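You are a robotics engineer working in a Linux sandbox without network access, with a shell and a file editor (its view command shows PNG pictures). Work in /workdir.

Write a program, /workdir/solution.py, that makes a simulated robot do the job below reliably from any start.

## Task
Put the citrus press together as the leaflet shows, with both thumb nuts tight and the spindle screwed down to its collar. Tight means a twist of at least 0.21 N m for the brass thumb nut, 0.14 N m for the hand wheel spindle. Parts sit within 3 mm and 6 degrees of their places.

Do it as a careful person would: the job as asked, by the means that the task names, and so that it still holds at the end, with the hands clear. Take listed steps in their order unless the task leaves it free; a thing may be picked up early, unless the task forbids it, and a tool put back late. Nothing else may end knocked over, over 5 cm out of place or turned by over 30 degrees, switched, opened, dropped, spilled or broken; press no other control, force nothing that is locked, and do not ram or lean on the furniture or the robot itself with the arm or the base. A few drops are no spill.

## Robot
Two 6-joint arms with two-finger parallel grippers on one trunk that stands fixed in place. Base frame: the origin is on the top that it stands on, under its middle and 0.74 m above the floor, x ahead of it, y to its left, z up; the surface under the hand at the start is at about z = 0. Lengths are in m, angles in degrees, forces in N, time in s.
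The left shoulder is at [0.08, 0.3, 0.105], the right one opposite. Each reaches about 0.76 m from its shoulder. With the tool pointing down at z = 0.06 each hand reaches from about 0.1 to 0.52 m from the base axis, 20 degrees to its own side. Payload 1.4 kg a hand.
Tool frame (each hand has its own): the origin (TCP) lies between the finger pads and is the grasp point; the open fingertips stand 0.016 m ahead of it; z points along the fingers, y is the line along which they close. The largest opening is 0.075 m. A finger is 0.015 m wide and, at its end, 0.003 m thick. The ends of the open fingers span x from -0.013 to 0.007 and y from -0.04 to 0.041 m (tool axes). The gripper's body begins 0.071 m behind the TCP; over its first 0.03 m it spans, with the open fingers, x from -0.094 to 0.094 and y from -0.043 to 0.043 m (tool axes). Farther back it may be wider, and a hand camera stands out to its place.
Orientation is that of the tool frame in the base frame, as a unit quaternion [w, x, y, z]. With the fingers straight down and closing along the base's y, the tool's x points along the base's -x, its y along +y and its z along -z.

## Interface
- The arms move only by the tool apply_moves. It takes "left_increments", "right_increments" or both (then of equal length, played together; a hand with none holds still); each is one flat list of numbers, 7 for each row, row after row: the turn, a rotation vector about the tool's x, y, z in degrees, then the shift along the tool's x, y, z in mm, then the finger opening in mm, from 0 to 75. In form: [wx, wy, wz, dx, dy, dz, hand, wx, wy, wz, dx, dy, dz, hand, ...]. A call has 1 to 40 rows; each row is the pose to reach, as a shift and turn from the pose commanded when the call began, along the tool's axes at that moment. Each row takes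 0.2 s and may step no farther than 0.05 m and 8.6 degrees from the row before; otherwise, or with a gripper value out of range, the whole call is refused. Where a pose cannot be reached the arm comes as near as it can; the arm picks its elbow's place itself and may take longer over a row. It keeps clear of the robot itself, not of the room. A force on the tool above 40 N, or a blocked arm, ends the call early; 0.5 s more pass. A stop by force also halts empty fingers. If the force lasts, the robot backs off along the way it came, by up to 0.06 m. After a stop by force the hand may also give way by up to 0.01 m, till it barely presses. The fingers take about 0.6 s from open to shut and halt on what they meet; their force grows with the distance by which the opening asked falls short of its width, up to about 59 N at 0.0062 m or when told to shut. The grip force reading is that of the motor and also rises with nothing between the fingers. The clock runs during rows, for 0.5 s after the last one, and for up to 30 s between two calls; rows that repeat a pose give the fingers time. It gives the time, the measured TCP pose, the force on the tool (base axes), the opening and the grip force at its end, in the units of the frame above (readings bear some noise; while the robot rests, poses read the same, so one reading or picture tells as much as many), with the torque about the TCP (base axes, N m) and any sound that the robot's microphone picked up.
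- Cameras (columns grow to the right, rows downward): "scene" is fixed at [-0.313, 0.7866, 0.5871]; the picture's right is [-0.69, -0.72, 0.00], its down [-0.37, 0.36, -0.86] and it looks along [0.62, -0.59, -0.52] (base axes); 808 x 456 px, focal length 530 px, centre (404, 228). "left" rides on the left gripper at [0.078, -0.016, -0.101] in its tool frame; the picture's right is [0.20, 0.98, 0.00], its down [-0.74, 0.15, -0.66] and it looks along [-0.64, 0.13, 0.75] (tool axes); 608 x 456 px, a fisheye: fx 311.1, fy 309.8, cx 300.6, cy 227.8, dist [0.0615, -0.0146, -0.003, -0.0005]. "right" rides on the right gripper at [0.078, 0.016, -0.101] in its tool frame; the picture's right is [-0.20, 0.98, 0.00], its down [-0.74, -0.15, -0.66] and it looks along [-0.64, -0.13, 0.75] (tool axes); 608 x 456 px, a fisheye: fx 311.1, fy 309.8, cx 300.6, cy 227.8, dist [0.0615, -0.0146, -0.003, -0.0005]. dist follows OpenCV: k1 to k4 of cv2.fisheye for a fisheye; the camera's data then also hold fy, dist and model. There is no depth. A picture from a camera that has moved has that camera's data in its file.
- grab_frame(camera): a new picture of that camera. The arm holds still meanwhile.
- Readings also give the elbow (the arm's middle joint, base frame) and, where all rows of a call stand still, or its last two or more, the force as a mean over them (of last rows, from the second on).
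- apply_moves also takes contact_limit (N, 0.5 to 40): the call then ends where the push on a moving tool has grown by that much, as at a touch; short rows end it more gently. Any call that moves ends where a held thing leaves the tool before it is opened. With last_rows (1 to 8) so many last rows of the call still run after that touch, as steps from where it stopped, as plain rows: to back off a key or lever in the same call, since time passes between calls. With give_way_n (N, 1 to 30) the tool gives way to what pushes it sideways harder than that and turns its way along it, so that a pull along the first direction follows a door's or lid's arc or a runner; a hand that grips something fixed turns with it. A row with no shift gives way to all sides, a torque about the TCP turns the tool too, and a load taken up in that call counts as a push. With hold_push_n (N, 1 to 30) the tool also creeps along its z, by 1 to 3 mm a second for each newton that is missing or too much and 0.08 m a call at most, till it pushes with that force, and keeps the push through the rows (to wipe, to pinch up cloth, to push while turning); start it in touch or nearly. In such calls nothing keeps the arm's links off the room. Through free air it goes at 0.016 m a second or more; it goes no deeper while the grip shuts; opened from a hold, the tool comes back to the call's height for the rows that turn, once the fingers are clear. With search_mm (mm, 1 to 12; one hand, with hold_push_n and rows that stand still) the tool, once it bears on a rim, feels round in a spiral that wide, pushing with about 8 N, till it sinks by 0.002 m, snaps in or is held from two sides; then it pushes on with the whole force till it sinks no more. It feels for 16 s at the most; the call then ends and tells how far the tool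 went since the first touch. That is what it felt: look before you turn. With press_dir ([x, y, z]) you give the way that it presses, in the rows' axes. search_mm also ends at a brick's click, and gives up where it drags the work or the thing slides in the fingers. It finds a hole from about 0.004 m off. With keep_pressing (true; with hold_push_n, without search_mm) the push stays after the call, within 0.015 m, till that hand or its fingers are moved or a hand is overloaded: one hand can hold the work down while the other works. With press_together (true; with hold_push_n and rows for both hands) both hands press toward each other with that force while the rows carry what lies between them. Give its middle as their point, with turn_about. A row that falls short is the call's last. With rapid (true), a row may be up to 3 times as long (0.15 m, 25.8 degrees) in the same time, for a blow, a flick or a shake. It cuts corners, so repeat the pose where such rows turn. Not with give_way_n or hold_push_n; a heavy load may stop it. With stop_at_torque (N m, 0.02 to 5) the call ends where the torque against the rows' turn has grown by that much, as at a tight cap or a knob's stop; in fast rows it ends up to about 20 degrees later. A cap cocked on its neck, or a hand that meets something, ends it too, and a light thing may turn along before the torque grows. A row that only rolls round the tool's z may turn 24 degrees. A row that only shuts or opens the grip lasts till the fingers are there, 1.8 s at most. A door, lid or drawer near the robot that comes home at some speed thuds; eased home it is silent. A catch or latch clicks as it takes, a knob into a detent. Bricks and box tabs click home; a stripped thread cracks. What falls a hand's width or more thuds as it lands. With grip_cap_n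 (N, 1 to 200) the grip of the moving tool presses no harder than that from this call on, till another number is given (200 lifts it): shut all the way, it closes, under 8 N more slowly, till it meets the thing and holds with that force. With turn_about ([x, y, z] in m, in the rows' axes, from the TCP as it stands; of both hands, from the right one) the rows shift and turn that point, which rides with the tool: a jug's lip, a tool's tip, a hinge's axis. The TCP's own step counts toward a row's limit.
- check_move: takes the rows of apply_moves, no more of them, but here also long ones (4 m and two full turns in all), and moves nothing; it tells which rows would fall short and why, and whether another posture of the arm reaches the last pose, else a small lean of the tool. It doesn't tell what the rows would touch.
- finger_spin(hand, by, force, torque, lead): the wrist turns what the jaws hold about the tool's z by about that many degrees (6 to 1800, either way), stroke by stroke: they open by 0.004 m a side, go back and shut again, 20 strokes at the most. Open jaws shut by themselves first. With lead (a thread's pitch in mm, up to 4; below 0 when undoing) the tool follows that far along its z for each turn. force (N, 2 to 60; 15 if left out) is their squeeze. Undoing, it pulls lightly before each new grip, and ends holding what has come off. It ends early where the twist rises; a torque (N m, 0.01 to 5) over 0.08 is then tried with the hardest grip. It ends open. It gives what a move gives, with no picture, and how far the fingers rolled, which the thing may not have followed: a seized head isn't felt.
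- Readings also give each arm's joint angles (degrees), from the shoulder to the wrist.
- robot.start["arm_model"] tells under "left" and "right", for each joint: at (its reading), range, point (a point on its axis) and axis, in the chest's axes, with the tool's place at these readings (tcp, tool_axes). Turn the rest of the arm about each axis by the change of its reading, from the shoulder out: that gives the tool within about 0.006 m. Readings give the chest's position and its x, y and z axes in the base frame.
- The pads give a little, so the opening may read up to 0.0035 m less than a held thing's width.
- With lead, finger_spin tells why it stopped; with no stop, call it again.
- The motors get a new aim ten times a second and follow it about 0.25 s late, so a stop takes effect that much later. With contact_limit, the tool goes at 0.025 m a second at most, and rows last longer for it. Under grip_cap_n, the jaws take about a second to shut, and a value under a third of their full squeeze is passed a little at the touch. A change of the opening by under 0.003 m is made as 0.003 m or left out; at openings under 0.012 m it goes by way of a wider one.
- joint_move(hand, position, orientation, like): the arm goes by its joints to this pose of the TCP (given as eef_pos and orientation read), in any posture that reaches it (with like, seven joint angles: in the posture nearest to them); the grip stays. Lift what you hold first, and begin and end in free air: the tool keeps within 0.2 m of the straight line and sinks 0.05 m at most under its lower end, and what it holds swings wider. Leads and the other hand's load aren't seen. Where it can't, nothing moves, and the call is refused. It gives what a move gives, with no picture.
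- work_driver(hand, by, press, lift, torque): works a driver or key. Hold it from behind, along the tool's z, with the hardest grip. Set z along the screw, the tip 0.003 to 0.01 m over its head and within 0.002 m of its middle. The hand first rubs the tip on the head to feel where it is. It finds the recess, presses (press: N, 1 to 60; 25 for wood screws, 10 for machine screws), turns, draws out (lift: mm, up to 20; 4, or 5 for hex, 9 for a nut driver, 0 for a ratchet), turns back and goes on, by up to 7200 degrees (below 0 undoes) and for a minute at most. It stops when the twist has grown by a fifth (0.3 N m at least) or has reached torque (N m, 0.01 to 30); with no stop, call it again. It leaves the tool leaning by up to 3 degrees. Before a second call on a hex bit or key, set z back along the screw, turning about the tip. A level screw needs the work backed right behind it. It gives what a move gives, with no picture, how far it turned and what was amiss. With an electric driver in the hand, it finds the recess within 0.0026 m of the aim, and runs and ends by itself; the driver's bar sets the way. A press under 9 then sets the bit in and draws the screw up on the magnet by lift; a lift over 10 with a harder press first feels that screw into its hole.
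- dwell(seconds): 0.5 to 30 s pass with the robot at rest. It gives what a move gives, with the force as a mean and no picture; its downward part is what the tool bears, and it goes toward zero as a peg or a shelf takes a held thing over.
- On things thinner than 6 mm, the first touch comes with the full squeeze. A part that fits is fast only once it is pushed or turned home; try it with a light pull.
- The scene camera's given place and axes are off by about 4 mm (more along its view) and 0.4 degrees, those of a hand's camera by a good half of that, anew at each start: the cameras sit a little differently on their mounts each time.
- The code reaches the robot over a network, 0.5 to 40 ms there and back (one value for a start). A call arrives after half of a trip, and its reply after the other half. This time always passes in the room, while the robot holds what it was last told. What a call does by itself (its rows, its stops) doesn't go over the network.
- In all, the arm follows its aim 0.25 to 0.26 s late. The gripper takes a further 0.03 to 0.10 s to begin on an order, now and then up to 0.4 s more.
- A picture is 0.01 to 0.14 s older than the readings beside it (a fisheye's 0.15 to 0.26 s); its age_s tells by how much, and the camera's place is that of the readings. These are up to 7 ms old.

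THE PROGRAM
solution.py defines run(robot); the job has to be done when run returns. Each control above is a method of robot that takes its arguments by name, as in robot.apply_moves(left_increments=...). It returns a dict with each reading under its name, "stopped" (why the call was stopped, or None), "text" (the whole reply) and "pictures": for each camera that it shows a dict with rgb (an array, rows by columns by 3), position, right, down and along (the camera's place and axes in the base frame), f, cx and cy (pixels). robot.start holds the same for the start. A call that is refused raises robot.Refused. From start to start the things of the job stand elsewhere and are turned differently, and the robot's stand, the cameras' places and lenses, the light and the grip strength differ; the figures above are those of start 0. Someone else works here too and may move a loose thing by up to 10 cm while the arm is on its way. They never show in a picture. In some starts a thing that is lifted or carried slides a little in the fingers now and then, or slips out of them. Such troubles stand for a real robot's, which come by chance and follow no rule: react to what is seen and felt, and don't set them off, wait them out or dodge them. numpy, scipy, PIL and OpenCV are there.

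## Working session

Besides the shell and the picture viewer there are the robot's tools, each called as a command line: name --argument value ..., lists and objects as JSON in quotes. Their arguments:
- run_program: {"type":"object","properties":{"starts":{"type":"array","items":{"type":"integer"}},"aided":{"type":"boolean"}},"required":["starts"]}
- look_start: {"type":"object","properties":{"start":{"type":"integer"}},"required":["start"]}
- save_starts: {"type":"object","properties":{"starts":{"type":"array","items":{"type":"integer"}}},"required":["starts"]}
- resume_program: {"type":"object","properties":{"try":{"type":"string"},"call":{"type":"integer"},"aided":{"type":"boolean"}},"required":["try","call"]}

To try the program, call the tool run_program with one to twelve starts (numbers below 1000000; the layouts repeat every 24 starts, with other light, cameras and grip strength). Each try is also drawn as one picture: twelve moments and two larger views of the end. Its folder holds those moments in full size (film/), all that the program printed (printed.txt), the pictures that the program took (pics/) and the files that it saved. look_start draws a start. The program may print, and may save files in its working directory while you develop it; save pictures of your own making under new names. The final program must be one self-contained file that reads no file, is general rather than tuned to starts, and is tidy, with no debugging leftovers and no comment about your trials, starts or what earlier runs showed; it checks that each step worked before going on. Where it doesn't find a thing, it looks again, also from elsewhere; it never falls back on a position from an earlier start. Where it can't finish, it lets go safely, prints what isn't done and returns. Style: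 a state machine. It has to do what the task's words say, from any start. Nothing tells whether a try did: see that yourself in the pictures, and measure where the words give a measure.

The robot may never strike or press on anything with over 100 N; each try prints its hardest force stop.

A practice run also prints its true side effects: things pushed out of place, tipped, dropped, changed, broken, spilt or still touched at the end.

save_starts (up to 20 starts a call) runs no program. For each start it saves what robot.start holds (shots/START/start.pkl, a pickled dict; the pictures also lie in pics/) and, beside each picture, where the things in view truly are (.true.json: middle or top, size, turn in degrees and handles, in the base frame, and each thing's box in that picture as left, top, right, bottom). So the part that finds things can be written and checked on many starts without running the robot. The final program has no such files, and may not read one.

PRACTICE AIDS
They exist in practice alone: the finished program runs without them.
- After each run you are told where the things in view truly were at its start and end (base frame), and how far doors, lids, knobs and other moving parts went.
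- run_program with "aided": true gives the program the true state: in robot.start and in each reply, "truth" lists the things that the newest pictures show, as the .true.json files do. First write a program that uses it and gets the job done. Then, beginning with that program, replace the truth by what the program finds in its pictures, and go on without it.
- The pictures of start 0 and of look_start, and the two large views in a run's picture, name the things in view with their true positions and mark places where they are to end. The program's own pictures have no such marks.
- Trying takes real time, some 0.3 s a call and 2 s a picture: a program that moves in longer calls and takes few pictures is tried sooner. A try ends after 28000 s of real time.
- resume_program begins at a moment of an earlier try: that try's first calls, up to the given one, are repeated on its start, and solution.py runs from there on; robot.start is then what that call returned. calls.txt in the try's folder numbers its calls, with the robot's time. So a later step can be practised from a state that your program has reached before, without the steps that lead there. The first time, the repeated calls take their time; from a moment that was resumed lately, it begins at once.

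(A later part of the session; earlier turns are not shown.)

```bash
cd /workdir; cat src/50_scene.py
```

```text
# ---------------------------------------------------------------------------------------------
# The scene: where everything is, and how well that is known
# ---------------------------------------------------------------------------------------------
@dataclass(eq=False)
class Thing:
    """A part. Its pose is relative to its holder: the table (None), an arm's tool or another thing."""
    kind: Kind
    slot: slice
    pose: np.ndarray = None
    holder: object = None
    fitted: bool = False  # it has its place in the press
    agreement: float = 0.0  # how well its outline met the last picture that should have shown it

    @property
    def name(self):
        return self.kind.name

    def world(self):
        if self.holder is None:
            return self.pose
        return (self.holder.tool() if isinstance(self.holder, Arm) else self.holder.world()) @ self.pose


@dataclass
class Sighting:
    """What one picture says on the twist of a thing against the camera."""
    twist: np.ndarray
    information: np.ndarray
    pull: np.ndarray
    agreement: float
    count: int


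FEW_POINTS = 14
AGREEMENT = 0.3
SILL = 90.0  # a sill or the like may stand out of the wall by nearly this much


class Scene:
    def __init__(self, start):
        size = len(CALIBRATION)
        self.arms = [Arm('left', start, 0), Arm('right', start, size)]
        kinds = (BASE, LEAFLET, BOARD, YOKE, SIEVE, CONE, NUT, NUT, SLEEVE, SLEEVE, SPINDLE, CRADLE, FUNNEL, CUP, DOME)
        self.things = [Thing(kind, slice(2 * size + 6 * i, 2 * size + 6 * i + 6)) for i, kind in enumerate(kinds)]
        self.base = self.things[0]
        self.covariance = np.diag(np.r_[CALIBRATION_SPREAD, CALIBRATION_SPREAD, np.zeros(6 * len(kinds))] ** 2)
        self.last_read = {arm: arm.read for arm in self.arms}
        chest = 1000 * np.array(start['chest position'])
        foot = Shape(Lathe([(0, 0), (58, 0), (58, 8), (48, 8), (48, 150), (0, 150)]))
        mast = Shape(Lathe([(0, 0), (56, 0), (56, 110), (0, 110)]),
                     Block([(x + lean, y, z) for x in (-35, 35) for y in (-35, 35) for lean, z in ((0, 100), (-160, 700))]))
        self.fixtures = [(foot, arm.foot) for arm in self.arms] + [(mast, shift(*chest[:2]))]
        # Until the wall is found, it may stand anywhere beyond the room that the arms take up at the start.
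        normals = turn(Z, np.arange(0, 360, 15))[:, :3, X]
        taken = [(normals @ centres[0].T + radii).max(1) for centres, radii in (arm.balls(arm.q, OPEN) for arm in self.arms)]
        taken += [normals @ arm.foot[:3, 3] + 255 for arm in self.arms]
        self.walls, self.wall_found = np.c_[normals, np.max(taken, 0) + SILL], False

    def other(self, arm):
        return self.arms[arm is self.arms[0]]

    def all(self, kind):
        return [thing for thing in self.things if thing.kind is kind]

    def known(self):
        return [thing for thing in self.things if thing.pose is not None]

    def tall_things(self):
        return [thing for thing in self.known() if thing.kind is LEAFLET]

    # --- the filter ---

    def arm_slopes(self, arm, read, lag, camera=False):
        """How the tool or the camera moves (as a twist in the base frame) with the filter's state."""
        links = link_poses(arm.root, read + arm.joint_error(read, lag))
        slopes = np.zeros((6, len(self.covariance)))
        slopes[:, arm.slot] = np.hstack([joint_twists(links) * term for term in arm.error_terms(read, lag)]
                                        + [adjoint(arm.root @ shift(z=-105)), adjoint(links[-1] @ arm.mount) * camera])
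        return slopes

    def slopes(self, thing):
        """The same for a thing, or for whatever may hold one."""
        if thing is None:
            return np.zeros((6, len(self.covariance)))
        if isinstance(thing, Arm):
            return self.arm_slopes(thing, thing.read, thing.aim - thing.read)
        slopes = self.slopes(thing.holder)
        slopes[:, thing.slot] = adjoint(thing.world())
        return slopes

    def moved(self, arm, read):
        """The passing errors of an arm's joints are forgotten as the joints move."""
        change = np.abs(read - self.last_read[arm])
        self.last_read[arm] = read
        kept = np.exp(-change / 12 - 0.15 * np.tanh(change / 0.3))
        cells = np.arange(arm.slot.start, arm.slot.stop)[PASSING]
        arm.calibration[PASSING] *= kept
        self.covariance[cells] *= kept[:, None]
        self.covariance[:, cells] *= kept
        self.covariance[cells, cells] += (1 - kept ** 2) * CALIBRATION_SPREAD[PASSING] ** 2

    def put(self, thing, world, holder, spread, frame=None):
        """Take a thing to be at a pose from now on, forgetting what was known before."""
        thing.holder, thing.pose = holder, shift()
        thing.pose = inverse(thing.world()) @ world
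        self.covariance[thing.slot] = self.covariance[:, thing.slot] = 0
        self.loosen(thing, spread, frame)

    def loosen(self, thing, spread, frame=None):
        """Allow for a twist of that spread, in the given frame or else upright at the thing's middle."""
        world = thing.world()
        if frame is None:
            frame = shift(*carry(world, [thing.kind.shape.middle * [1, 1, 0.3]])[0])
        root = adjoint(inverse(world) @ frame) * spread
        self.covariance[thing.slot, thing.slot] += root @ root.T

    def doubt(self, thing, point, against):
        """Covariance (3 x 3, base frame) of a point of a thing against another thing or a tool."""
        lever = adjoint(shift(*-carry(thing.world(), [point])[0]))[3:]
        slopes = lever @ (self.slopes(thing) - self.slopes(against))
        return slopes @ self.covariance @ slopes.T

    def relative_slopes(self, view, thing):
        return adjoint(inverse(thing.world())) @ (self.slopes(thing) - self.arm_slopes(view.arm, view.read, view.lag, True))

    def absorb(self, slopes, information, pull):
        """The Kalman update for a measurement in information form."""
        shared = self.covariance @ slopes.T
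        gain = shared @ np.linalg.inv(np.eye(len(pull)) + information @ slopes @ shared)
        change = gain @ pull
        self.covariance -= gain @ information @ shared.T
        self.covariance = (self.covariance + self.covariance.T) / 2
        for arm in self.arms:
            arm.calibration += change[arm.slot]
        for thing in self.known():
            thing.pose = thing.pose @ twisted(change[thing.slot])

    # --- fitting outlines ---

    def hidden(self, view, points, things):
        eye, hidden = view.camera()[:3, 3], view.screened(points)
        for shape, pose in self.fixtures + [(thing.kind.shape, thing.world()) for thing in things]:
            hidden |= shape.hides(carry(inverse(pose), [eye])[0], carry(inverse(pose), points))
        return hidden

    def visible_edges(self, view, thing, world):
        """The edge points (in its own axes) that a thing at that pose would show in the view."""
        shape, relative = thing.kind.shape, inverse(view.camera()) @ world
        middle = carry(relative, [shape.middle])[0]
        if angle_between(middle, np.eye(3)[Z]) > 60 + np.degrees(shape.size / length(middle)) or length(middle) > 800:
            return np.zeros((2, 0, 3))
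        eye = inverse(relative)[:3, 3]
        points, directions = shape.edges(eye, np.clip(length(middle) / 75, max(1.5, shape.size / 45), 12))
        shown = view.lens.covers(view.lens.pixels(carry(relative, points))) & (length(np.cross(unit(points - eye), directions)) > 0.25)
        shown[shown] = ~shape.hides(eye, points[shown])
        others = [other for other in self.known() if other is not thing]
        shown[shown] = ~self.hidden(view, carry(world, points[shown]), others)
        return points[shown], directions[shown]

    def sight(self, view, thing):
        """Fit a thing's outline to a picture, within what is known of its pose. None if too little shows."""
        world = thing.world()
        relative = inverse(view.camera()) @ world
        points, directions = self.visible_edges(view, thing, world)
        if len(points) < FEW_POINTS:
            return None
        slopes = self.relative_slopes(view, thing)
        prior = slopes @ self.covariance @ slopes.T + 1e-6 * np.eye(6)
        outline, twist = Outline(view, relative, points, directions), np.zeros(6)
        doubt = outline.doubt(prior)
        if doubt > 1.5:
            twist = outline.search(prior)
        for spreads in ((2.5, 2, 1.5), (1.5, 1.2, 1), (1, 0.8, 0.7, 0.7))[0 if doubt > 8 else 1 if doubt > 1.5 else 2:]:
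            if twist.any():
                points, directions = self.visible_edges(view, thing, world @ twisted(twist))
                if len(points) < FEW_POINTS:
                    return None
                outline = Outline(view, relative @ twisted(twist), points, directions)
            outline.find_edges(round(2 * spreads[0]) + 2)
            start = twist
            for spread in spreads:
                information, pull = outline.match(twist - start, spread)
                pull = pull + information @ start
                twist = np.linalg.solve(information + np.linalg.inv(prior), pull)
        # The edges of one picture err together: by a shift, by their scale and by a slight turn.
        eye, middle = inverse(relative)[:3, 3], points.mean(0)
        pixel = length(middle - eye) / view.lens.focal[0]
        share = pixel / np.sqrt((length(points - middle) ** 2).mean())
        facing = Rotation.align_vectors([middle - eye], [[0, 0, 1]])[0].as_matrix()
        common = adjoint(pose_of(facing, middle)) * [15 * share, 15 * share, 6 * share, 0.15 * pixel, 0.15 * pixel,
                                                     0.25 * share * length(middle - eye)]
        weaken = np.linalg.inv(np.eye(6) + information @ common @ common.T)
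        return Sighting(twist, weaken @ information, weaken @ pull, outline.agreement.mean(), len(points))

    def measure(self, view, things=None):
        """Update the scene from a picture. Returns the sighting of each thing that should show in it."""
        self.moved(view.arm, view.read)
        sightings = {}
        for thing in self.known() if things is None else things:
            sighting = self.sight(view, thing)
            if sighting:
                sightings[thing], thing.agreement = sighting, sighting.agreement
                if sighting.agreement > AGREEMENT and thing.kind is not LEAFLET:
                    self.absorb(self.relative_slopes(view, thing), sighting.information, sighting.pull)
        self.moved(view.arm, view.arm.read)
        return sightings

    # --- finding things ---

    def state(self):
        return (self.covariance.copy(), dict(self.last_read), [arm.calibration.copy() for arm in self.arms],
                [(thing.pose, thing.holder) for thing in self.things])

    def restore(self, state):
        covariance, last_read, calibrations, poses = state
        self.covariance, self.last_read = covariance.copy(), dict(last_read)
        for arm, calibration in zip(self.arms, calibrations):
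            arm.calibration = calibration.copy()
        for thing, (pose, holder) in zip(self.things, poses):
            thing.pose, thing.holder = pose, holder

    def best_views(self, views, thing, count):
        """The views that show the most of a thing from the nearest."""
        world, worth = thing.world(), []
        for view in views:
            points, _ = self.visible_edges(view, thing, world)
            worth.append(len(points) / length(view.camera()[:3, 3] - world[:3, 3]) * (len(points) >= FEW_POINTS))
        return [views[i] for i in np.argsort(worth)[::-1][:count] if worth[i]]

    def try_out(self, thing, guesses, views, holder=None):
        """Fit a thing to several views from each guess (merit, pose, spread). Keep the best, if it is good."""
        before, best, best_score = self.state(), None, AGREEMENT
        for merit, pose, spread in guesses:
            self.put(thing, pose, holder, spread)
            chosen = self.best_views(views, thing, 4)
            for view in chosen[:2]:
                self.measure(view, [thing])
            scores = [sighting.agreement for view in chosen[::-1] for sighting in self.measure(view, [thing]).values()]
            score = np.sum(scores) / (len(scores) + 0.3) + 0.5 * (merit - 0.2)
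            if score > best_score:
                best, best_score = self.state(), score
            self.restore(before)
        if best:
            self.restore(best)
            thing.agreement = best_score
        return best is not None

    def free(self, xy):
        """Whether the middle of a further thing could be at these places on the table."""
        points = np.c_[xy, np.full(len(xy), 10)]
        taken = (points @ self.walls[:, :3].T > self.walls[:, 3] - 25).any(1) & self.wall_found
        taken |= np.min([length(points - arm.foot[:3, 3]) for arm in self.arms], 0) > 800
        for shape, pose in self.fixtures + [(thing.kind.shape, thing.world()) for thing in self.known()]:
            inside = carry(inverse(pose), points)
            taken |= ((inside > shape.low - [10, 10, 0]) & (inside < shape.high + 10)).all(1) & (shape.gap(inside) < 25)
        return ~taken

    def detect(self, thing, overhead, rests=None):
        """Look for a thing on the table where nothing else is. Returns whether it was found."""
        thing.pose = thing.holder = None

        guesses = []
        for rest in rests or thing.kind.rests[:1]:
            spread = [0.02, 0.02, 3 if thing.kind.period else 0.02, 3, 3, 0.1] if rest[2, 2] > 0.99 else [4, 4, 4, 3, 3, 1.5]
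            guesses += [(merit, pose, spread) for merit, pose in overhead.candidates(thing.kind, rest, self.free)]
        guesses.sort(key=lambda guess: -guess[0])
        guesses = [guess for guess in guesses[:4] if guess[0] > 0.6 * guesses[0][0]]
        return self.try_out(thing, guesses, overhead.views)

    def detect_base(self, views):
        """Find the base in a single picture, as the arms' pictures do not agree before it has calibrated them."""
        guesses = [(*guess, view) for view in views
                   for guess in Overhead(self, [view]).candidates(BASE, shift(), self.free, 1)]
        before = self.state()
        for _, pose, view in sorted(guesses, key=lambda guess: -guess[0])[:3]:
            self.put(self.base, pose, None, [0.02, 0.02, 20, 100, 100, 0.1])
            ray = unit(carry(inverse(pose), [view.camera()[:3, 3]])[0])
            information = np.diag([0, 0, 1, 1, 1, 1]) / 25 - np.outer(np.r_[0, 0, 0, ray], np.r_[0, 0, 0, ray]) / 25
            self.absorb(self.relative_slopes(view, self.base), information, np.zeros(6))
            sighting = self.measure(view).get(self.base)
            if sighting and sighting.agreement > AGREEMENT + 0.1:
                self.calibrate([other for other in views if other is not view])
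                return True
            self.restore(before)
        return False

    def detect_wall(self, overhead):
        """The wall stands behind the leaflet, and along the table's edges."""
        leaflet, = self.all(LEAFLET)
        if not self.detect(leaflet, overhead):
            return False
        wall = overhead.straightest(leaflet.pose) @ shift(y=LEAFLET.shape.high[Y] + 10)
        self.walls, self.wall_found = np.array([[*wall[:3, Y], wall[:3, Y] @ wall[:3, 3]]]), True
        return True

    def calibrate(self, views):
        """Measure the base in the views, in each turn taking the one that leaves the least room for a mistake."""
        edges = {view: self.visible_edges(view, self.base, self.base.world()) for view in views}
        views = [view for view in views if len(edges[view][0]) > 5 * FEW_POINTS]

        def risk(view):
            slopes = self.relative_slopes(view, self.base)
            outline = Outline(view, inverse(view.camera()) @ self.base.world(), *edges[view])
            return (outline.doubt(slopes @ self.covariance @ slopes.T) + 2) / len(outline.pixels)

        while views:
            view = min(views, key=risk)
            views.remove(view)
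            self.measure(view, [self.base])
```

```bash
cd /workdir; cat src/60_planner.py src/70_rig.py
```

```text
# ---------------------------------------------------------------------------------------------
# Planning: clearance, routes, grasps and viewpoints
# ---------------------------------------------------------------------------------------------
ROOMY = 30.0  # more clearance than this is no better
# On its way a hand keeps clear of the height of what has not been found yet, or may have been moved.
TALLEST, SLEEVE_TOPS, CRUISE = 265.0, 100.0, 48.0
LIFT = 72.0  # a part is lifted and lowered straight by this much
JOINT_COST = np.array([1.3, 1.3, 1.3, 0.8, 0.7, 0.6])
HIGH = np.array([0, -40, 93, 69, 0, 0], float)  # drawn in, above everything on the table


def ball_gaps(centres, radii, other_centres, other_radii):
    squares = (centres ** 2).sum(-1)[..., :, None] + (other_centres ** 2).sum(-1)[..., None, :]
    squares -= 2 * centres @ np.swapaxes(other_centres, -1, -2)
    return (np.sqrt(np.abs(squares)) - radii[:, None] - other_radii).min((-1, -2))


def gape(width):
    """How wide the fingers open round a part."""
    return min(max(width + 9, 17), OPEN)


def load_balls(thing, pose):
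    """Balls along the rims and flanks of a thing that lies at that pose in the tool."""
    points, _ = thing.kind.shape.edges(np.array([500.0, 0, 0]), 11)
    points = points[np.unique(np.round(points / 9), axis=0, return_index=True)[1]]
    return np.c_[carry(pose, points), np.full(len(points), 2)]


class Planner:
    def __init__(self, scene):
        self.scene, self.floor = scene, TALLEST

    def clearance(self, arm, q, opening, load=(), ignore=(), floor=None, alone=False):
        """The least gap (mm) that the arm has in each posture.

        With a floor, the hand has to keep above that height; without, the fingertips and the load
        may go down to the table. With `alone` the other arm is left out.
        """
        centres, radii = arm.balls(np.nan_to_num(q), opening, load)
        count, fingers = len(load), 2 * len(FINGER_BALLS)
        hand = count + fingers + len(arm.hand_balls)
        gaps = centres[..., 2] - radii - (floor or 0)
        if floor is None:
            gaps[:, :count] = ROOMY
            gaps[:, count:count + fingers] += np.tile(np.clip(FINGER_BALLS[:, 2] + 25, 0, ROOMY), 2)
        to_wall = (self.scene.walls[:, 3] - centres @ self.scene.walls[:, :3].T).min(-1) - radii
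        gaps = np.minimum(gaps, np.minimum(to_wall, 6 + 14 * to_wall / SILL))
        things = [thing for thing in self.scene.known() if thing not in ignore and thing.holder is not arm]
        for index, (shape, pose) in enumerate(self.scene.fixtures + [(thing.kind.shape, thing.world()) for thing in things]):
            near = length(centres - carry(pose, [shape.middle])[0]) < shape.size + radii + ROOMY
            if index < len(self.scene.fixtures):
                near[:, -len(LINK_BALLS[1]):] = False
            if near.any():
                gap = shape.gap(carry(inverse(pose), centres[near])) - np.broadcast_to(radii, near.shape)[near]
                gaps[near] = np.minimum(gaps[near], np.where(gap < 45 - radii[near.nonzero()[1]], gap, ROOMY))
        upper = slice(-len(LINK_BALLS[1]) - 2, None)
        least = np.minimum(gaps.min(1), ball_gaps(centres[:, :hand], radii[:hand], centres[:, upper], radii[upper]))
        if not alone:
            other = self.scene.other(arm)
            other_centres, other_radii = other.balls(other.q, other.opening)
            least = np.minimum(least, ball_gaps(centres, radii, other_centres[0], other_radii) - 10)
        return np.where(np.atleast_1d(arm.leeway(q)) > 0, np.minimum(least, ROOMY), -ROOMY)

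    def route(self, arm, goal):
        """Postures that lead to the goal on straight joint moves: a lazily checked road map."""
        load = load_balls(arm.load, arm.load.pose) if arm.load else ()
        ends = np.array([np.clip(arm.q, *(arm.limits + arm.calibration[ZERO, None] + [3, -3]).T), goal])

        def room(q):
            return self.clearance(arm, q, arm.opening, load, floor=self.floor)

        end_room = room(ends)

        def passable(a, b):
            q = np.linspace(a, b, int(np.abs((b - a) * JOINT_COST).max() / 2) + 2)
            from_ends = np.abs((q[:, None] - ends) * JOINT_COST).max(2)
            return (room(q) >= np.minimum((end_room - 2 + np.maximum(from_ends - 4, 0) / 2).min(1), 20)).all()

        if passable(*ends):
            return [goal]
        high = np.array([HIGH + [end[0], 0, 0, 0, 0, 0] for end in ends])
        nodes = [ends] + [ends + share * (high - ends) for share in (0.25, 0.5, 1)]
        nodes += [arm.solve(shift(z=rise) @ arm.tool(ends)) for rise in (40, 90, 150)]
        nodes += [ends - [0, back, 0, 0, 0, 0] for back in (12, 25)]
        for count in (30, 100, 200):
            between = RANDOM.uniform(size=(count, 1))
            lifted = RANDOM.uniform(size=(count, 1))
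            nodes.append((1 - lifted) * (ends[0] + between * (ends[1] - ends[0])) + lifted * (high[0] + between * (high[1] - high[0]))
                         + RANDOM.normal(size=(count, 6)) * np.sqrt(count) * [1.5, 2, 2, 2, 2, 3])
            stops = np.vstack(nodes)
            stops = np.vstack([ends, stops[2:][room(stops[2:]) > 15]])
            cost = length((stops[:, None] - stops) * JOINT_COST) + 15
            checked = set()
            for _ in range(150):
                distance, before = dijkstra(cost, indices=1, return_predecessors=True)
                if distance[0] > 5000:
                    break
                path = [0]
                while path[-1] != 1:
                    path.append(before[path[-1]])
                for a, b in zip(path, path[1:]):
                    if (a, b) not in checked and not passable(stops[a], stops[b]):
                        cost[a, b] = cost[b, a] = 1e4
                        break
                    checked.add((a, b))
                else:
                    return list(stops[path[1:]])
        raise Setback(f'the {arm.name} arm finds no free way')

    def viewpoint(self, arm, points, distances=(150, 260), avoid=(), elevations=(25, 85), subjects=(), unlike=()):
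        """A posture from which the arm's camera sees the points well, across the directions to avoid."""
        scene, middle, count = self.scene, np.mean(points, 0), 1500
        distance = RANDOM.uniform(*distances, count)
        toward = heading(middle - arm.foot[:3, 3]) + RANDOM.uniform(-110, 110, count)
        sight = pointing(toward, 90 - RANDOM.uniform(*elevations, count))
        ahead = turn(Y, RANDOM.uniform(-2, 24, count)) @ turn(X, RANDOM.uniform(-18, 18, count))
        tools = sight @ turn(Z, RANDOM.uniform(-40, 40, count)) @ ahead
        eyes = middle - distance[:, None] * sight[:, :3, Z]
        tools[:, :3, 3] = eyes - tools[:, :3, :3] @ arm.mount[:3, 3]
        q = arm.solve(tools)
        worth = -distance / 150 - length(np.nan_to_num(q - arm.q) * JOINT_COST) / 300
        for direction in avoid:
            worth += 2 * np.minimum(length(np.cross(sight[:, :3, Z], unit(direction))), 0.85)
        if len(unlike):
            worth += length(np.nan_to_num(q[:, None] - unlike)).min(1) / 20
        chosen = np.flatnonzero(arm.leeway(q) > 4)
        chosen = chosen[np.argsort(-worth[chosen])[:250]]
        if len(chosen):
            chosen = chosen[self.clearance(arm, q[chosen], arm.opening, floor=self.floor) > 18][:40]
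        screens = [thing for thing in scene.known() if thing not in subjects]
        for index in chosen:
            hidden = scene.hidden(View(arm, scene.other(arm), q=q[index]), points, screens).mean()
            worth[index] -= 4 * hidden + 10 * (hidden > 0.7)
        chosen = chosen[worth[chosen] > -8]
        return q[chosen[worth[chosen].argmax()]] if len(chosen) else None

    def sight_lines(self, view, points):
        """How well a view shows each of some points on the table."""
        camera = view.camera()
        worth = sight_worth(view.lens, camera, points)
        shown = worth > 0
        worth[shown] *= ~self.scene.hidden(view, points[shown], self.scene.known())
        return worth

    def vantage(self, arm, points, wanted):
        """The posture that shows the most of the wanted points on the table."""
        q = RANDOM.uniform((-125, -55, 25, 10, -75, -112), (125, 50, 135, 85, 75, 112), (6000, 6))
        q = q[(arm.leeway(q) > 4) & (arm.tool(q)[:, Z, 3] > self.floor + 30)][:2500]
        q = q[self.clearance(arm, q, arm.opening, floor=self.floor) > 20][:250]
        if not len(q):
            return None
        some = RANDOM.choice(len(points), 250, p=wanted / wanted.sum())
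        cameras = arm.tool(q) @ arm.mount
        worth = sight_worth(arm.lens, cameras, points[some])
        shown, inside = worth > 0, carry(inverse(cameras), points[some])
        for shape, pose in hand_shapes(inverse(arm.mount), arm.opening):
            worth[shown] *= ~shape.hides(np.linalg.inv(pose)[:3, 3], carry(np.linalg.inv(pose), inside[shown]))
        effort = 1 + length((q - arm.q) * JOINT_COST) / 500
        best = np.argsort(-worth.sum(1) / effort)[:10]
        gains = np.array([self.sight_lines(View(arm, self.scene.other(arm), q=q[i]), points) @ wanted for i in best])
        return q[best[(gains / effort[best]).argmax()]]

    # --- taking and placing ---

    def ease(self, arm, tools, rise, opening, thing):
        """How easily the arm can work at each tool pose, and straight above it; below zero if it cannot."""
        heights = np.linspace(0, rise, int(rise / 35) + 2)
        q = arm.solve(shift(z=heights[:, None]) @ tools)
        leeway = arm.leeway(q).min(0)
        room, reachable = np.zeros(len(tools)), leeway > 1
        if reachable.any():
            gaps = self.clearance(arm, q[:, reachable].reshape(-1, 6), opening, ignore=[thing], alone=True)
            room[reachable] = gaps.reshape(len(heights), -1).min(0)
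        return np.where(reachable & (room > 1.5), 10 + 14 * np.tanh(room / 12) + 7 * np.tanh(leeway / 6), -1)

    def lane(self, arm, tool, opening, thing=None, hold=None):
        """Tool poses on a straight way from a tight place to a roomy one; None if there is none."""
        load = load_balls(thing, inverse(hold)) if thing else ()
        ways = np.vstack([pointing(np.arange(0, 360, 15), tilt)[:, :3, Z] for tilt in (90, 125)] + [(0, 0, 1)])
        ways = np.vstack([ways, tool[:3, X], -tool[:3, X], -tool[:3, Z]])
        ways = ways[ways[:, Z] > -0.3]

        def room(tools):
            return self.clearance(arm, arm.solve(tools), opening, load, [thing], self.floor, alone=True)

        first = room(tool[None])[0]
        least = np.full(len(ways), ROOMY)
        for distance in np.arange(0, 200, 12):
            tools = pose_of(np.eye(3), distance * ways) @ tool
            gaps = room(tools)
            least = np.minimum(least, gaps if distance else ROOMY)
            if (gaps[least >= least.max() - 3] > 19).any():
                return [tools[np.argmax(np.where(gaps > 19, least + gaps / 100, -ROOMY))]] if distance else []
            keep = least > min(first - 1.5, 4)
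            ways, least = ways[keep], least[keep]
            if not len(ways):
                break
        return None

    def options(self, arm, thing, world, rise, holds):
        """For each hold the tool poses (by the part's turns) that have the part at `world`, and their ease."""
        tools = world @ thing.kind.turns() @ np.array([hold.tool for hold in holds])[:, None]
        ease = np.full(tools.shape[:2], -1.0)
        for width in {hold.width for hold in holds}:
            some = [hold.width == width for hold in holds]
            ease[some] = self.ease(arm, tools[some].reshape(-1, 4, 4), rise, gape(width), thing).reshape(sum(some), -1)
        slant = np.degrees(np.arcsin(np.abs(tools[..., Z, Y])))
        return tools, np.where(ease > 0, ease - slant / 2, ease)

    def access(self, arm, thing, hold, tools, ease, rise):
        """The best of the tool poses for a hold that has a lane: its index and the lane, or None."""
        for index in np.argsort(-ease)[:6]:
            if ease[index] > 0:
                lane = self.lane(arm, shift(z=rise) @ tools[index], gape(hold.width), thing, hold.tool)
                if lane is not None:
                    return index, lane
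        return None

    def transfer(self, thing, start, rise, goal, goal_rise, shunned=()):
        """The best arm and hold to take a thing from one pose to another, with their worth; or None."""
        holds, choices = thing.kind.holds, []
        for arm in self.scene.arms:
            taking = self.options(arm, thing, start, rise, holds)
            able = np.flatnonzero(taking[1].max(1) > 0)
            if len(able):
                placing = self.options(arm, thing, goal, goal_rise, [holds[i] for i in able])
                for i, tools, ease in zip(able, *placing):
                    worth = min(taking[1][i].max(), ease.max()) + 0.3 * ease.max() - holds[i].drawback
                    if ease.max() > 0:
                        worth -= 3 * shunned.count((arm, holds[i]))
                        choices.append((worth, arm, holds[i], (taking[0][i], taking[1][i], rise), (tools, ease, goal_rise)))
        for worth, arm, hold, *ends in sorted(choices, key=lambda choice: -choice[0])[:10]:
            if all(self.access(arm, thing, hold, *end) for end in ends):
                return worth, arm, hold
        return None

    def stopover(self, thing, rise, goal, goal_rise):
        """A resting pose by way of which a thing gets to its goal in two transfers; or None."""
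        kind, (board,), found = thing.kind, self.scene.all(BOARD), []
        others = [other for other in self.scene.known() if other is not thing]
        solids = self.scene.fixtures + [(other.kind.shape, other.world()) for other in others]
        points = load_balls(thing, shift())[:, :3]

        def spots():
            for _ in range(300):
                spot = shift(RANDOM.uniform(100, 520), RANDOM.uniform(-400, 400)) @ turn(Z, RANDOM.uniform(0, 360))
                spot = spot @ kind.rests[RANDOM.integers(len(kind.rests))]
                if min(shape.gap(carry(inverse(pose) @ spot, points)).min() for shape, pose in solids) > 22:
                    yield spot
            if kind in PERCHES and board.pose is not None:
                yield from board.world() @ PERCHES[kind] @ turn(Z, np.arange(25, 160, 13) if kind.period else [0])

        for spot in spots():
            if len(found) >= 5 and max(option[0] for option in found) > 24 and spot[Z, 3] < 30:
                break
            second = self.transfer(thing, spot, LIFT, goal, goal_rise)
            first = second and self.transfer(thing, thing.world(), rise, spot, LIFT)
            if first:
                found.append((min(first[0], second[0]), spot))
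        return max(found, key=lambda option: option[0], default=None)


# ---------------------------------------------------------------------------------------------
# Moving and looking
# ---------------------------------------------------------------------------------------------
MAX_ROWS = 40


def row_lengths(tools):
    """The steps between tool poses, as shares of the longest row that is used."""
    steps = twist_of(inverse(tools[:-1]) @ tools[1:])
    return np.maximum(length(steps[:, :3]) / 7.5, length(steps[:, 3:]) / 42)


class Rig:
    def __init__(self, robot, scene, planner):
        self.robot, self.scene, self.planner = robot, scene, planner

    def play(self, arm, aims, grip=None, **options):
        """Send rows of joint aims (as the robot reckons them). Returns why they were cut short, if they were."""
        aims = np.vstack([arm.aim, aims])
        pieces = np.ceil(row_lengths(arm.drawn_tool(aims)) / 1.08).clip(1).astype(int)
        aims = np.vstack([np.linspace(a, b, count + 1)[1:] for a, b, count in zip(aims, aims[1:], pieces)])
        arm.grip = arm.grip if grip is None else float(np.clip(grip, 0, OPEN))
        for first in range(0, len(aims), MAX_ROWS):
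            batch = aims[first:first + MAX_ROWS]
            rows = twist_of(inverse(arm.drawn_tool(arm.aim)) @ arm.drawn_tool(batch))
            rows = np.c_[rows, np.full(len(rows), arm.grip)]
            try:
                reply = self.robot.apply_moves(**{arm.name + '_increments': rows.round(4).ravel().tolist()}, **options)
            except self.robot.Refused as refusal:
                raise Setback(f'the move was refused ({refusal})') from None
            for each in self.scene.arms:
                each.take(reply)
            self.scene.moved(arm, arm.read)
            cut = reply['stopped'] or next((key for key in reply if 'out of reach' in key), None)
            arm.aim = arm.read.copy() if cut else batch[-1]
            if cut:
                return cut
        return None

    def must_play(self, arm, aims, grip=None, **options):
        cut = self.play(arm, aims, grip, **options)
        if cut:
            raise Setback(f'the {arm.name} arm was stopped ({cut})')

    def follow(self, arm, stops, grip=None):
        """Go through postures on straight joint moves, easing in and out of each."""
        aims, here = [], arm.aim
        for stop in stops:
            line = np.linspace(here, arm.reading_for(stop) + arm.leads.mean(0), 60)
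            steps = np.maximum(row_lengths(arm.drawn_tool(line)), np.abs(line[1] - line[0]).max() / 9) + 1e-6
            covered = np.r_[0, np.cumsum(steps)]
            count = int(np.ceil(covered[-1] + 1.2))
            speeds = np.minimum(1, 0.4 * np.minimum(np.arange(count) + 1, count - np.arange(count)))
            shares = np.interp(np.cumsum(speeds) / speeds.sum() * covered[-1], covered, np.linspace(0, 1, len(line)))
            aims.append(here + shares[:, None] * (line[-1] - here))
            here = line[-1]
        self.must_play(arm, np.vstack(aims + [here]), grip)

    def travel(self, arm, goal, grip=None):
        self.follow(arm, self.planner.route(arm, goal), grip)

    def rise(self, arm):
        """Lift a hand straight up out of whatever is round it, tilting it no more than it must."""
        tool, stops = arm.tool(), []
        out = turn(Z, heading(tool[:3, 3] - arm.foot[:3, 3]))
        tools = out @ turn(Y, -np.arange(0.0, 50)) @ inverse(out) @ tool
        for height in np.arange(tool[Z, 3] + 25, TALLEST + 65, 25):
            tools[:, :3, 3] = [*tool[:2, 3], height]
            q = arm.solve(tools)
            stops.append(q[np.argmax(arm.leeway(q) > 2)])
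        self.must_play(arm, arm.reading_for(np.array(stops)))
        self.follow(arm, [HIGH + [arm.q[0], 0, 0, 0, 0, 0]])

    def park(self, arm):
        """Draw an arm in, high up and turned a little outward."""
        parked = HIGH + [35 * arm.side, 0, 0, 0, 0, 0]
        if np.abs(arm.q - parked).max() > 8:
            self.travel(arm, parked)

    def slide(self, arm, tools, pace=10.0, free=True, grip=None, **options):
        """Move the tool on straight lines through poses, by `pace` mm a row, with allowance for friction.

        If the tool moves freely, the joints' leads are corrected by how well they arrive.
        """
        path = [arm.tool()]
        for tool in tools:
            start, way = path[-1], twist_of(inverse(path[-1]) @ tool)
            count = int(np.ceil(max(length(way[3:]) / pace, length(way[:3]) / min(0.7 * pace, 7), 0.1)))
            shares = np.arange(1, count + 1) / count
            if tool is tools[-1] and count > 1:
                shares = np.r_[shares[:-1], 1 - 0.4 / count, 1 - 0.12 / count, 1]
            path += list(start @ twisted(shares[:, None] * way))
        q = arm.solve(np.array(path[1:]))
        if (arm.leeway(q) < -1.5).any():
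            raise Setback(f'the {arm.name} arm cannot reach there')
        return self.lead(arm, q, free, grip, **options)

    def lead(self, arm, q, free=True, grip=None, **options):
        """Go through postures, one a row, with each joint aimed ahead by its friction."""
        reads, middle = np.vstack([arm.read, arm.reading_for(q)]), arm.leads.mean(0)
        reached, ways = arm.read, []
        for read in reads[1:]:
            moving = np.abs(read - reached) > 0.035
            ways.append(np.where(moving, np.sign(read - reached), ways[-1] if ways else 0))
            reached = np.where(moving, read, reached)
        aims = reads[1:] + middle + np.array(ways) * (arm.leads[1] - middle)
        aims = np.vstack([aims, aims[-1], reads[-1] + middle])
        cut = self.play(arm, np.clip(aims, *(arm.limits + [-1.5, 1.5]).T), grip, **options)
        if free and not cut:
            change = np.clip(0.7 * (reads[-1] - arm.read), -0.3, 0.3) * np.abs(ways[-1])
            arm.leads += change * (0.6 + 0.4 * ways[-1] * [[-1], [1]])
            middle, half = arm.leads.mean(0), np.clip((arm.leads[1] - arm.leads[0]) / 2, 0.4 * FRICTION, 1.8 * FRICTION)
            arm.leads = np.clip(middle, -2.5, 2.5) + half * [[-1], [1]]
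        return cut

    def glide(self, arm, tools, pace=14.0, grip=None):
        """Slide through free air."""
        cut = self.slide(arm, tools, pace, grip=grip) if len(tools) else None
        if cut:
            raise Setback(f'the {arm.name} arm was stopped ({cut})')

    def settle(self, arm, tool, points, tolerance):
        """Nudge the tool till some points (in its axes) are where that pose has them, above all sideways."""
        for nudges in range(7):
            miss = length((carry(arm.tool(), points) - carry(tool, points)) * [1, 1, 0.5]).max()
            if miss < tolerance * (1 + 0.08 * nudges):
                return True
            self.glide(arm, [tool], 5)
        return False

    def grip(self, arm, opening, force=None):
        options = {'grip_cap_n': force} if force else {}
        self.must_play(arm, [arm.aim] * (3 if force else 2), opening, **options)

    def look(self, arm):
        picture = self.robot.grab_frame(camera=arm.name)['pictures'][arm.name]
        return View(arm, self.scene.other(arm), picture['rgb'])
```

```bash
cd /workdir; cat src/80_lookout.py src/90_job.py
```

```text
class Lookout:
    """Finds things on the table, with both hands' cameras."""

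    def __init__(self, scene, planner, rig):
        self.scene, self.planner, self.rig = scene, planner, rig
        xy = np.stack(np.meshgrid(np.arange(-190, 800, 35), np.arange(-700, 740, 35)), -1).reshape(-1, 2)
        self.points = np.c_[xy, np.full(len(xy), 12.0)]
        self.begin()

    def begin(self, near=None):
        """Start a new search with no pictures, above all round a place."""
        self.views, self.near = [], near

    def wanted(self):
        """How much a further picture of each point of the table is wanted."""
        scene, points = self.scene, self.points
        reach = np.min([length(points - arm.foot[:3, 3]) for arm in scene.arms], 0)
        wanted = np.clip((720 - reach) / 120, 0, 1) * scene.free(points[:, :2])
        if self.near is None:
            wanted *= 0.25 + np.exp(-(length((points - [320, 50, 0]) * [1, 0.65, 0]) / 350) ** 2)
        else:
            wanted *= 0.03 + np.exp(-(length((points - self.near)[:, :2]) / 130) ** 2)
        return wanted * np.exp(-sum(self.planner.sight_lines(view, points) for view in self.views) / 0.6)

    def sweep(self, arms, count):
        """Take so many pictures with each arm."""
        for arm in arms:
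            self.rig.park(self.scene.other(arm))
            wanted = self.wanted()
            for _ in range(count):
                q = self.planner.vantage(arm, self.points, wanted)
                if q is not None and self.visit(arm, q):
                    wanted *= np.exp(-self.planner.sight_lines(self.views[-1], self.points) / 0.6)

    def visit(self, arm, q):
        try:
            self.rig.travel(arm, q, OPEN)
        except Setback:
            return False
        self.views.append(self.rig.look(arm))
        return True

    def study_base(self, arms, count):
        """Calibrate the arms by pictures of the base, from postures unlike those so far."""
        base = self.scene.base
        for arm in arms:
            self.rig.park(self.scene.other(arm))
            for _ in range(count):
                points = carry(base.world(), [(x, y, z) for x in (-80, 80) for y, z in ((-55, 16), (55, 16), (0, 130))])
                so_far = np.array([view.read for view in self.views if view.arm is arm] or [arm.read])
                q = self.planner.viewpoint(arm, points, (270, 430), elevations=(30, 80), subjects=[base], unlike=so_far)
                if q is not None and self.visit(arm, q):
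                    self.scene.calibrate(self.views[-1:])

    def missing(self):
        return [thing for thing in self.scene.things if thing.pose is None]

    def recognise(self):
        """Look for the missing things in the pictures so far."""
        scene = self.scene
        overhead = Overhead(scene, self.views)
        board, = scene.all(BOARD)
        for thing in self.missing():
            if thing.kind is SLEEVE and board.pose is not None:
                pegs = [peg for peg in board.world() @ PEGS if all(
                    length(other.world()[:3, 3] - peg[:3, 3]) > 20 for other in scene.known() if other.kind is SLEEVE)]
                if scene.try_out(thing, [(0.2, peg, [1, 1, 0.02, 2, 2, 0.5]) for peg in pegs], self.views):
                    continue
            scene.detect(thing, overhead)


# ---------------------------------------------------------------------------------------------
# The job
# ---------------------------------------------------------------------------------------------
GRIP_FORCE = 45
ENTRY = 7.0  # a part is lined up this far above where it has to find its way in


@dataclass(eq=False)
class Errand:
    """One arm taking one part to a goal: its seat (then `step` is given) or a stopover."""
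    thing: Thing
    arm: Arm
    hold: Hold
    step: Step = None
    spot: np.ndarray = None
    turned: np.ndarray = None  # the turn about its own z with which the part is set down


class Job:
    """Each state is a method that returns the next state, or None at the end."""

    def __init__(self, robot):
        self.scene = Scene(robot.start)
        self.planner = Planner(self.scene)
        self.rig = Rig(robot, self.scene, self.planner)
        self.lookout = Lookout(self.scene, self.planner, self.rig)
        self.steps, self.errand, self.shunned, self.setbacks = list(STEPS), None, [], 0

    def run(self, state):
        while state:
            try:
                state = self.enter(state)
            except Setback as setback:
                print(f'{state.__name__}: {setback}')
                self.setbacks += 1
                state = self.recover if self.setbacks < 3 and state != self.give_up else None

    def enter(self, state):
        return state()

    # --- getting to know the table ---

    def get_up(self):
        for arm in self.scene.arms:
            self.rig.rise(arm)
        return self.find_base

    def find_base(self):
        scene, lookout = self.scene, self.lookout
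        for _ in range(4):
            known = len(lookout.views)
            lookout.sweep(scene.arms, 4)
            if scene.base.pose is not None:
                scene.calibrate(lookout.views[known:])
            elif not scene.detect_base(lookout.views):
                continue
            if scene.detect_wall(Overhead(scene, lookout.views)):
                self.planner.floor = SLEEVE_TOPS
                lookout.study_base(scene.arms[::-1], 3)
                return self.find_parts
        raise Setback('the base or the leaflet is not to be seen')

    def find_parts(self):
        scene, lookout = self.scene, self.lookout
        for _ in range(4):
            lookout.sweep(scene.arms, 3)
            lookout.recognise()
            if not lookout.missing():
                break
        self.planner.floor = CRUISE
        return self.choose

    def search(self):
        """Look for what has gone missing, from new places each time."""
        scene, lookout = self.scene, self.lookout
        arms = sorted(scene.arms, key=lambda arm: length(arm.tool()[:3, 3] - lookout.near))
        for attempt in range(6):
            lookout.sweep([arms[attempt % 2]], 3)
            lookout.recognise()
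            if not lookout.missing():
                break
        if not any(thing.pose is not None for thing in self.spare(self.steps[0].kind)):
            raise Setback(f'the {self.steps[0].kind.name} is not to be found')
        return self.choose

    def spare(self, kind):
        return [thing for thing in self.scene.all(kind) if not thing.fitted]

    def lose(self, thing):
        print(f'The {thing.name} is not where it was.')
        self.lookout.begin(thing.world()[:3, 3])
        thing.pose = thing.holder = None
        return self.search

    # --- taking a part ---

    def seat(self, step):
        """Where the part of a step belongs, and from how far above it goes straight down."""
        return self.scene.base.world() @ step.seat, step.narrows[0] + ENTRY - step.seat[Z, 3]

    def choose(self):
        """Plan the next errand."""
        if not self.steps:
            return self.finish
        step, planner = self.steps[0], self.planner
        things = [thing for thing in self.spare(step.kind) if thing.pose is not None]
        if not things:
            self.lookout.begin(self.scene.base.world()[:3, 3])
            return self.search
        plans = [(planner.transfer(thing, thing.world(), LIFT, *self.seat(step), self.shunned), thing) for thing in things]
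        plans = sorted([(*plan, thing) for plan, thing in plans if plan], key=lambda plan: -plan[0])
        if not plans or plans[0][0] < 22:
            for thing in things:
                worth, spot = planner.stopover(thing, LIFT, *self.seat(step)) or (0, None)
                plan = worth > (plans[0][0] + 4 if plans else 0) and planner.transfer(thing, thing.world(), LIFT, spot, LIFT, self.shunned)
                if plan:
                    self.errand = Errand(thing, *plan[1:], spot=spot)
                    return self.reach
        if not plans:
            raise Setback(f'no way is found to take the {step.kind.name} to its place')
        _, arm, hold, thing = plans[0]
        self.errand = Errand(thing, arm, hold, step)
        return self.reach

    def approach(self, world, rise, hold, bonus=0.0):
        """Take the hand to above where it has the part at that pose. Returns the part's turn there."""
        arm, thing, rig = self.errand.arm, self.errand.thing, self.rig
        (tools,), (ease,) = self.planner.options(arm, thing, world, rise, [hold])
        access = self.planner.access(arm, thing, hold, tools, np.where(ease > 0, ease + bonus, ease), rise)
        if not access:
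            raise Setback(f'the hand has no room for the {thing.name}')
        index, lane = access
        way = lane + [shift(z=rise) @ tools[index]]
        rig.travel(arm, arm.solve(way[0]), None if arm.load else gape(hold.width))
        rig.glide(arm, way[1:])
        return thing.kind.turns()[index]

    def reach(self):
        """Hover over the part and see that it is still there."""
        errand, rig, scene = self.errand, self.rig, self.scene
        arm, thing = errand.arm, errand.thing
        rig.park(scene.other(arm))
        turned = self.approach(thing.world(), LIFT, errand.hold)
        for height in (LIFT, 0):
            scene.loosen(thing, [0, 0, 1.5 * bool(thing.kind.period), 1.5, 1.5, 0])
            sighting = scene.measure(rig.look(arm)).get(thing)
            if sighting and sighting.agreement < AGREEMENT:
                rig.glide(arm, [shift(z=LIFT - height) @ arm.tool()])
                return self.lose(thing)
            tool = thing.world() @ turned @ errand.hold.tool
            if height:
                rig.settle(arm, shift(z=LIFT) @ tool, [(0, 0, 0)], 2.5)
                rig.glide(arm, [tool])
        rig.settle(arm, tool, [(0, 0, 10)], 1)
        return self.grasp

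    def grasp(self):
        errand, rig, scene = self.errand, self.rig, self.scene
        arm, thing, hold = errand.arm, errand.thing, errand.hold
        rig.grip(arm, 0, GRIP_FORCE)
        dbg('  gripped', thing.name, round(arm.opening, 1), 'of', hold.width, arm.squeeze)
        if not -5 < arm.opening - hold.width < 3:
            raise Setback(f'the fingers have not closed on the {thing.name} as they should')
        tool = arm.tool()
        pinch = carry(inverse(tool) @ thing.world(), [hold.tool[:3, 3]])[0]
        off = pinch[Y] if thing.kind.period else (inverse(tool) @ thing.world())[Y, 3] - inverse(hold.tool)[Y, 3]
        scene.put(thing, tool @ shift(y=-off) @ inverse(tool) @ thing.world(), arm, [1.5, 2, 1.5, 1, 0.4, 1], tool @ shift(z=9))
        arm.load, errand.width = thing, arm.opening
        rig.glide(arm, [shift(z=20) @ tool, shift(z=LIFT) @ tool], 8)
        self.see_load()
        return self.deliver

    def see_load(self):
        """Check that the part is still in the hand, and see how it lies there."""
        errand, scene = self.errand, self.scene
        arm, thing = errand.arm, errand.thing
        view, before = self.rig.look(arm), scene.state()
        for spread in (0.3, 3):
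            scene.restore(before)
            scene.loosen(thing, spread * np.array([0.3, 3, 0.3, 1, 0.1, 1]), arm.tool() @ shift(z=9))
            sighting = scene.measure(view, [thing]).get(thing)
            if sighting and sighting.agreement > AGREEMENT:
                scene.measure(view, [other for other in scene.known() if other is not thing])
                return
        raise Setback(f'the {thing.name} is not in the hand')

    # --- setting it down ---

    def goal(self):
        errand = self.errand
        return self.seat(errand.step) if errand.step else (errand.spot, LIFT)

    def tool_for(self, height):
        """The tool pose that has the part so high above its goal."""
        errand = self.errand
        goal, pose = self.goal()[0] @ errand.turned, errand.thing.pose
        return shift(z=height) @ goal @ inverse(pose)

    def deliver(self):
        errand = self.errand
        hold = Hold(inverse(errand.thing.pose), errand.hold.width, 0)
        errand.turned = self.approach(*self.goal(), hold)
        return self.line_up

    def key_points(self):
        """The points of the part, in its own axes, that must be in line."""
        return [(POST, 0, 0), (-POST, 0, 0)] if self.errand.thing.kind.period else [(0, 0, 0)]

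    def watch(self, points, subjects):
        """Have the free hand's camera look at some points, across the line of sight of the working one's."""
        arm = self.errand.arm
        watcher = self.scene.other(arm)
        sight = np.mean(points, 0) - (arm.tool() @ arm.mount)[:3, 3]
        for distances in ((130, 230), (230, 400)):
            q = self.planner.viewpoint(watcher, points, distances, [sight], (5, 55), subjects)
            if q is not None:
                try:
                    self.rig.travel(watcher, q, OPEN)
                    return True
                except Setback:
                    pass
        return False

    def line_up(self):
        """Bring the part right over its way in, as seen by both hands' cameras."""
        errand, rig, scene = self.errand, self.rig, self.scene
        arm, thing, step = errand.arm, errand.thing, errand.step
        rise, play = self.goal()[1], step.play if step else 4
        self.see_load()
        rig.settle(arm, self.tool_for(rise), carry(thing.pose, self.key_points()), 2)
        points = np.vstack([carry(thing.world(), self.key_points()) + [0, 0, z] for z in (-12, 0, 12)])
        errand.watched = play < 2.5 and self.watch(points, [thing, scene.base])
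        for _ in range(5):
            if errand.watched:
                scene.measure(rig.look(scene.other(arm)))
            self.see_load()
            points = carry(thing.pose, self.key_points())
            miss = length((carry(arm.tool(), points) - carry(self.tool_for(rise), points))[:, :2]).max()
            dbg('  miss', round(miss, 2), 'sd', [np.sqrt(np.diag(scene.doubt(thing, p, scene.base))).round(2) for p in self.key_points()])
            if miss < 0.4 * play:
                break
            rig.settle(arm, self.tool_for(rise), points, 0.25 * play)
        return self.lower

    def height(self):
        """How far the part is above its goal."""
        return (self.errand.thing.world() - self.goal()[0])[Z, 3]

    def sink(self, height, press=0.0):
        """Lower the part to a height above its goal, jiggling it if it catches. Returns whether it got there."""
        errand, rig = self.errand, self.rig
        arm = errand.arm
        for radius in (0, 1.5, 3):
            tools = [self.tool_for(height - press)]
            if radius:
                share = np.linspace(0, 1, 25)[1:]
                around, size = 6 * np.pi * share, radius * np.minimum(1, 3 * np.minimum(share, 1 - share))
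                centre = shift(*errand.thing.world()[:3, 3])
                swing = turn(Z, 0.6 * size * np.sin(around * 2 / 3) * bool(errand.thing.kind.period))
                sway = shift(size * np.cos(around), size * np.sin(around)) @ centre @ swing @ inverse(centre)
                tools = list(sway @ self.tool_for(max(height - press, self.height() - 7))) + tools
            cut = rig.slide(arm, tools, 3 if self.height() - height < 30 else 6, free=False)
            dbg('  sink', height, 'radius', radius, '->', round(self.height(), 2), (errand.thing.world() - self.goal()[0])[:2, 3], cut or '')
            if cut:
                return False
            if self.height() < height + 2:
                return True
        return False

    def lower(self):
        errand = self.errand
        step = errand.step
        stages = [narrow - step.seat[Z, 3] - 6 for narrow in step.narrows] if step else []
        if step and step.twist:
            return self.start_thread
        for height in [stage for stage in stages if stage > 3]:
            if not self.sink(height):
                raise Setback(f'the {errand.thing.name} does not go in')
        if not self.sink(0, 2):
            raise Setback(f'the {errand.thing.name} does not go home')
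        return self.release

    def start_thread(self):
        print('stopping at the thread')
        return None

    def release(self):
        errand, rig, scene = self.errand, self.rig, self.scene
        arm, thing = errand.arm, errand.thing
        goal, opening = self.goal()[0] @ errand.turned, gape(errand.hold.width)
        rig.slide(arm, [self.tool_for(self.height())], 3, free=False)
        rig.grip(arm, opening)
        arm.load = None
        if errand.step:
            scene.put(thing, goal, scene.base, [1.5, 1.5, 0.3 * bool(thing.kind.period), 1.2, 1.2, 1.5])
        else:
            scene.put(thing, goal, None, [0.02, 0.02, 2, 2, 2, 0.5])
        self.withdraw(arm, thing)
        return self.check

    def withdraw(self, arm, thing):
        """Take the open hand straight up off a part, and on to where it has room."""
        tool = arm.tool()
        for rise in range(int(max(18, (thing.world() @ [0, 0, thing.kind.shape.high[Z], 1])[Z] + 22 - tool[Z, 3])), 0, -6):
            lifted = shift(z=rise) @ tool
            lane = self.planner.lane(arm, lifted, arm.opening) if arm.leeway(arm.solve(lifted)) > 0 else None
            if lane is not None:
                self.rig.glide(arm, [lifted] + lane, 10)
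                return
        self.rig.glide(arm, [tool @ shift(z=-40)], 10)

    def check(self):
        """See that the part sits as it should."""
        errand, rig, scene = self.errand, self.rig, self.scene
        thing = errand.thing
        arms = scene.arms if getattr(errand, 'watched', False) else [errand.arm]
        for arm in arms:
            s = scene.measure(rig.look(arm)).get(thing)
            dbg('  check', arm.name, s and (round(s.agreement, 2), s.count))
        if errand.step:
            dbg('  sits', twist_of(inverse(errand.step.seat @ errand.turned) @ thing.pose))
            thing.fitted = True
            self.steps.pop(0)
            self.shunned, self.setbacks = [], 0
        return self.choose

    def recover(self):
        return None

    def finish(self):
        for arm in self.scene.arms:
            self.rig.park(arm)

    def give_up(self):
        return None


def run(robot):
    job = Job(robot)
    job.run(job.get_up)
```

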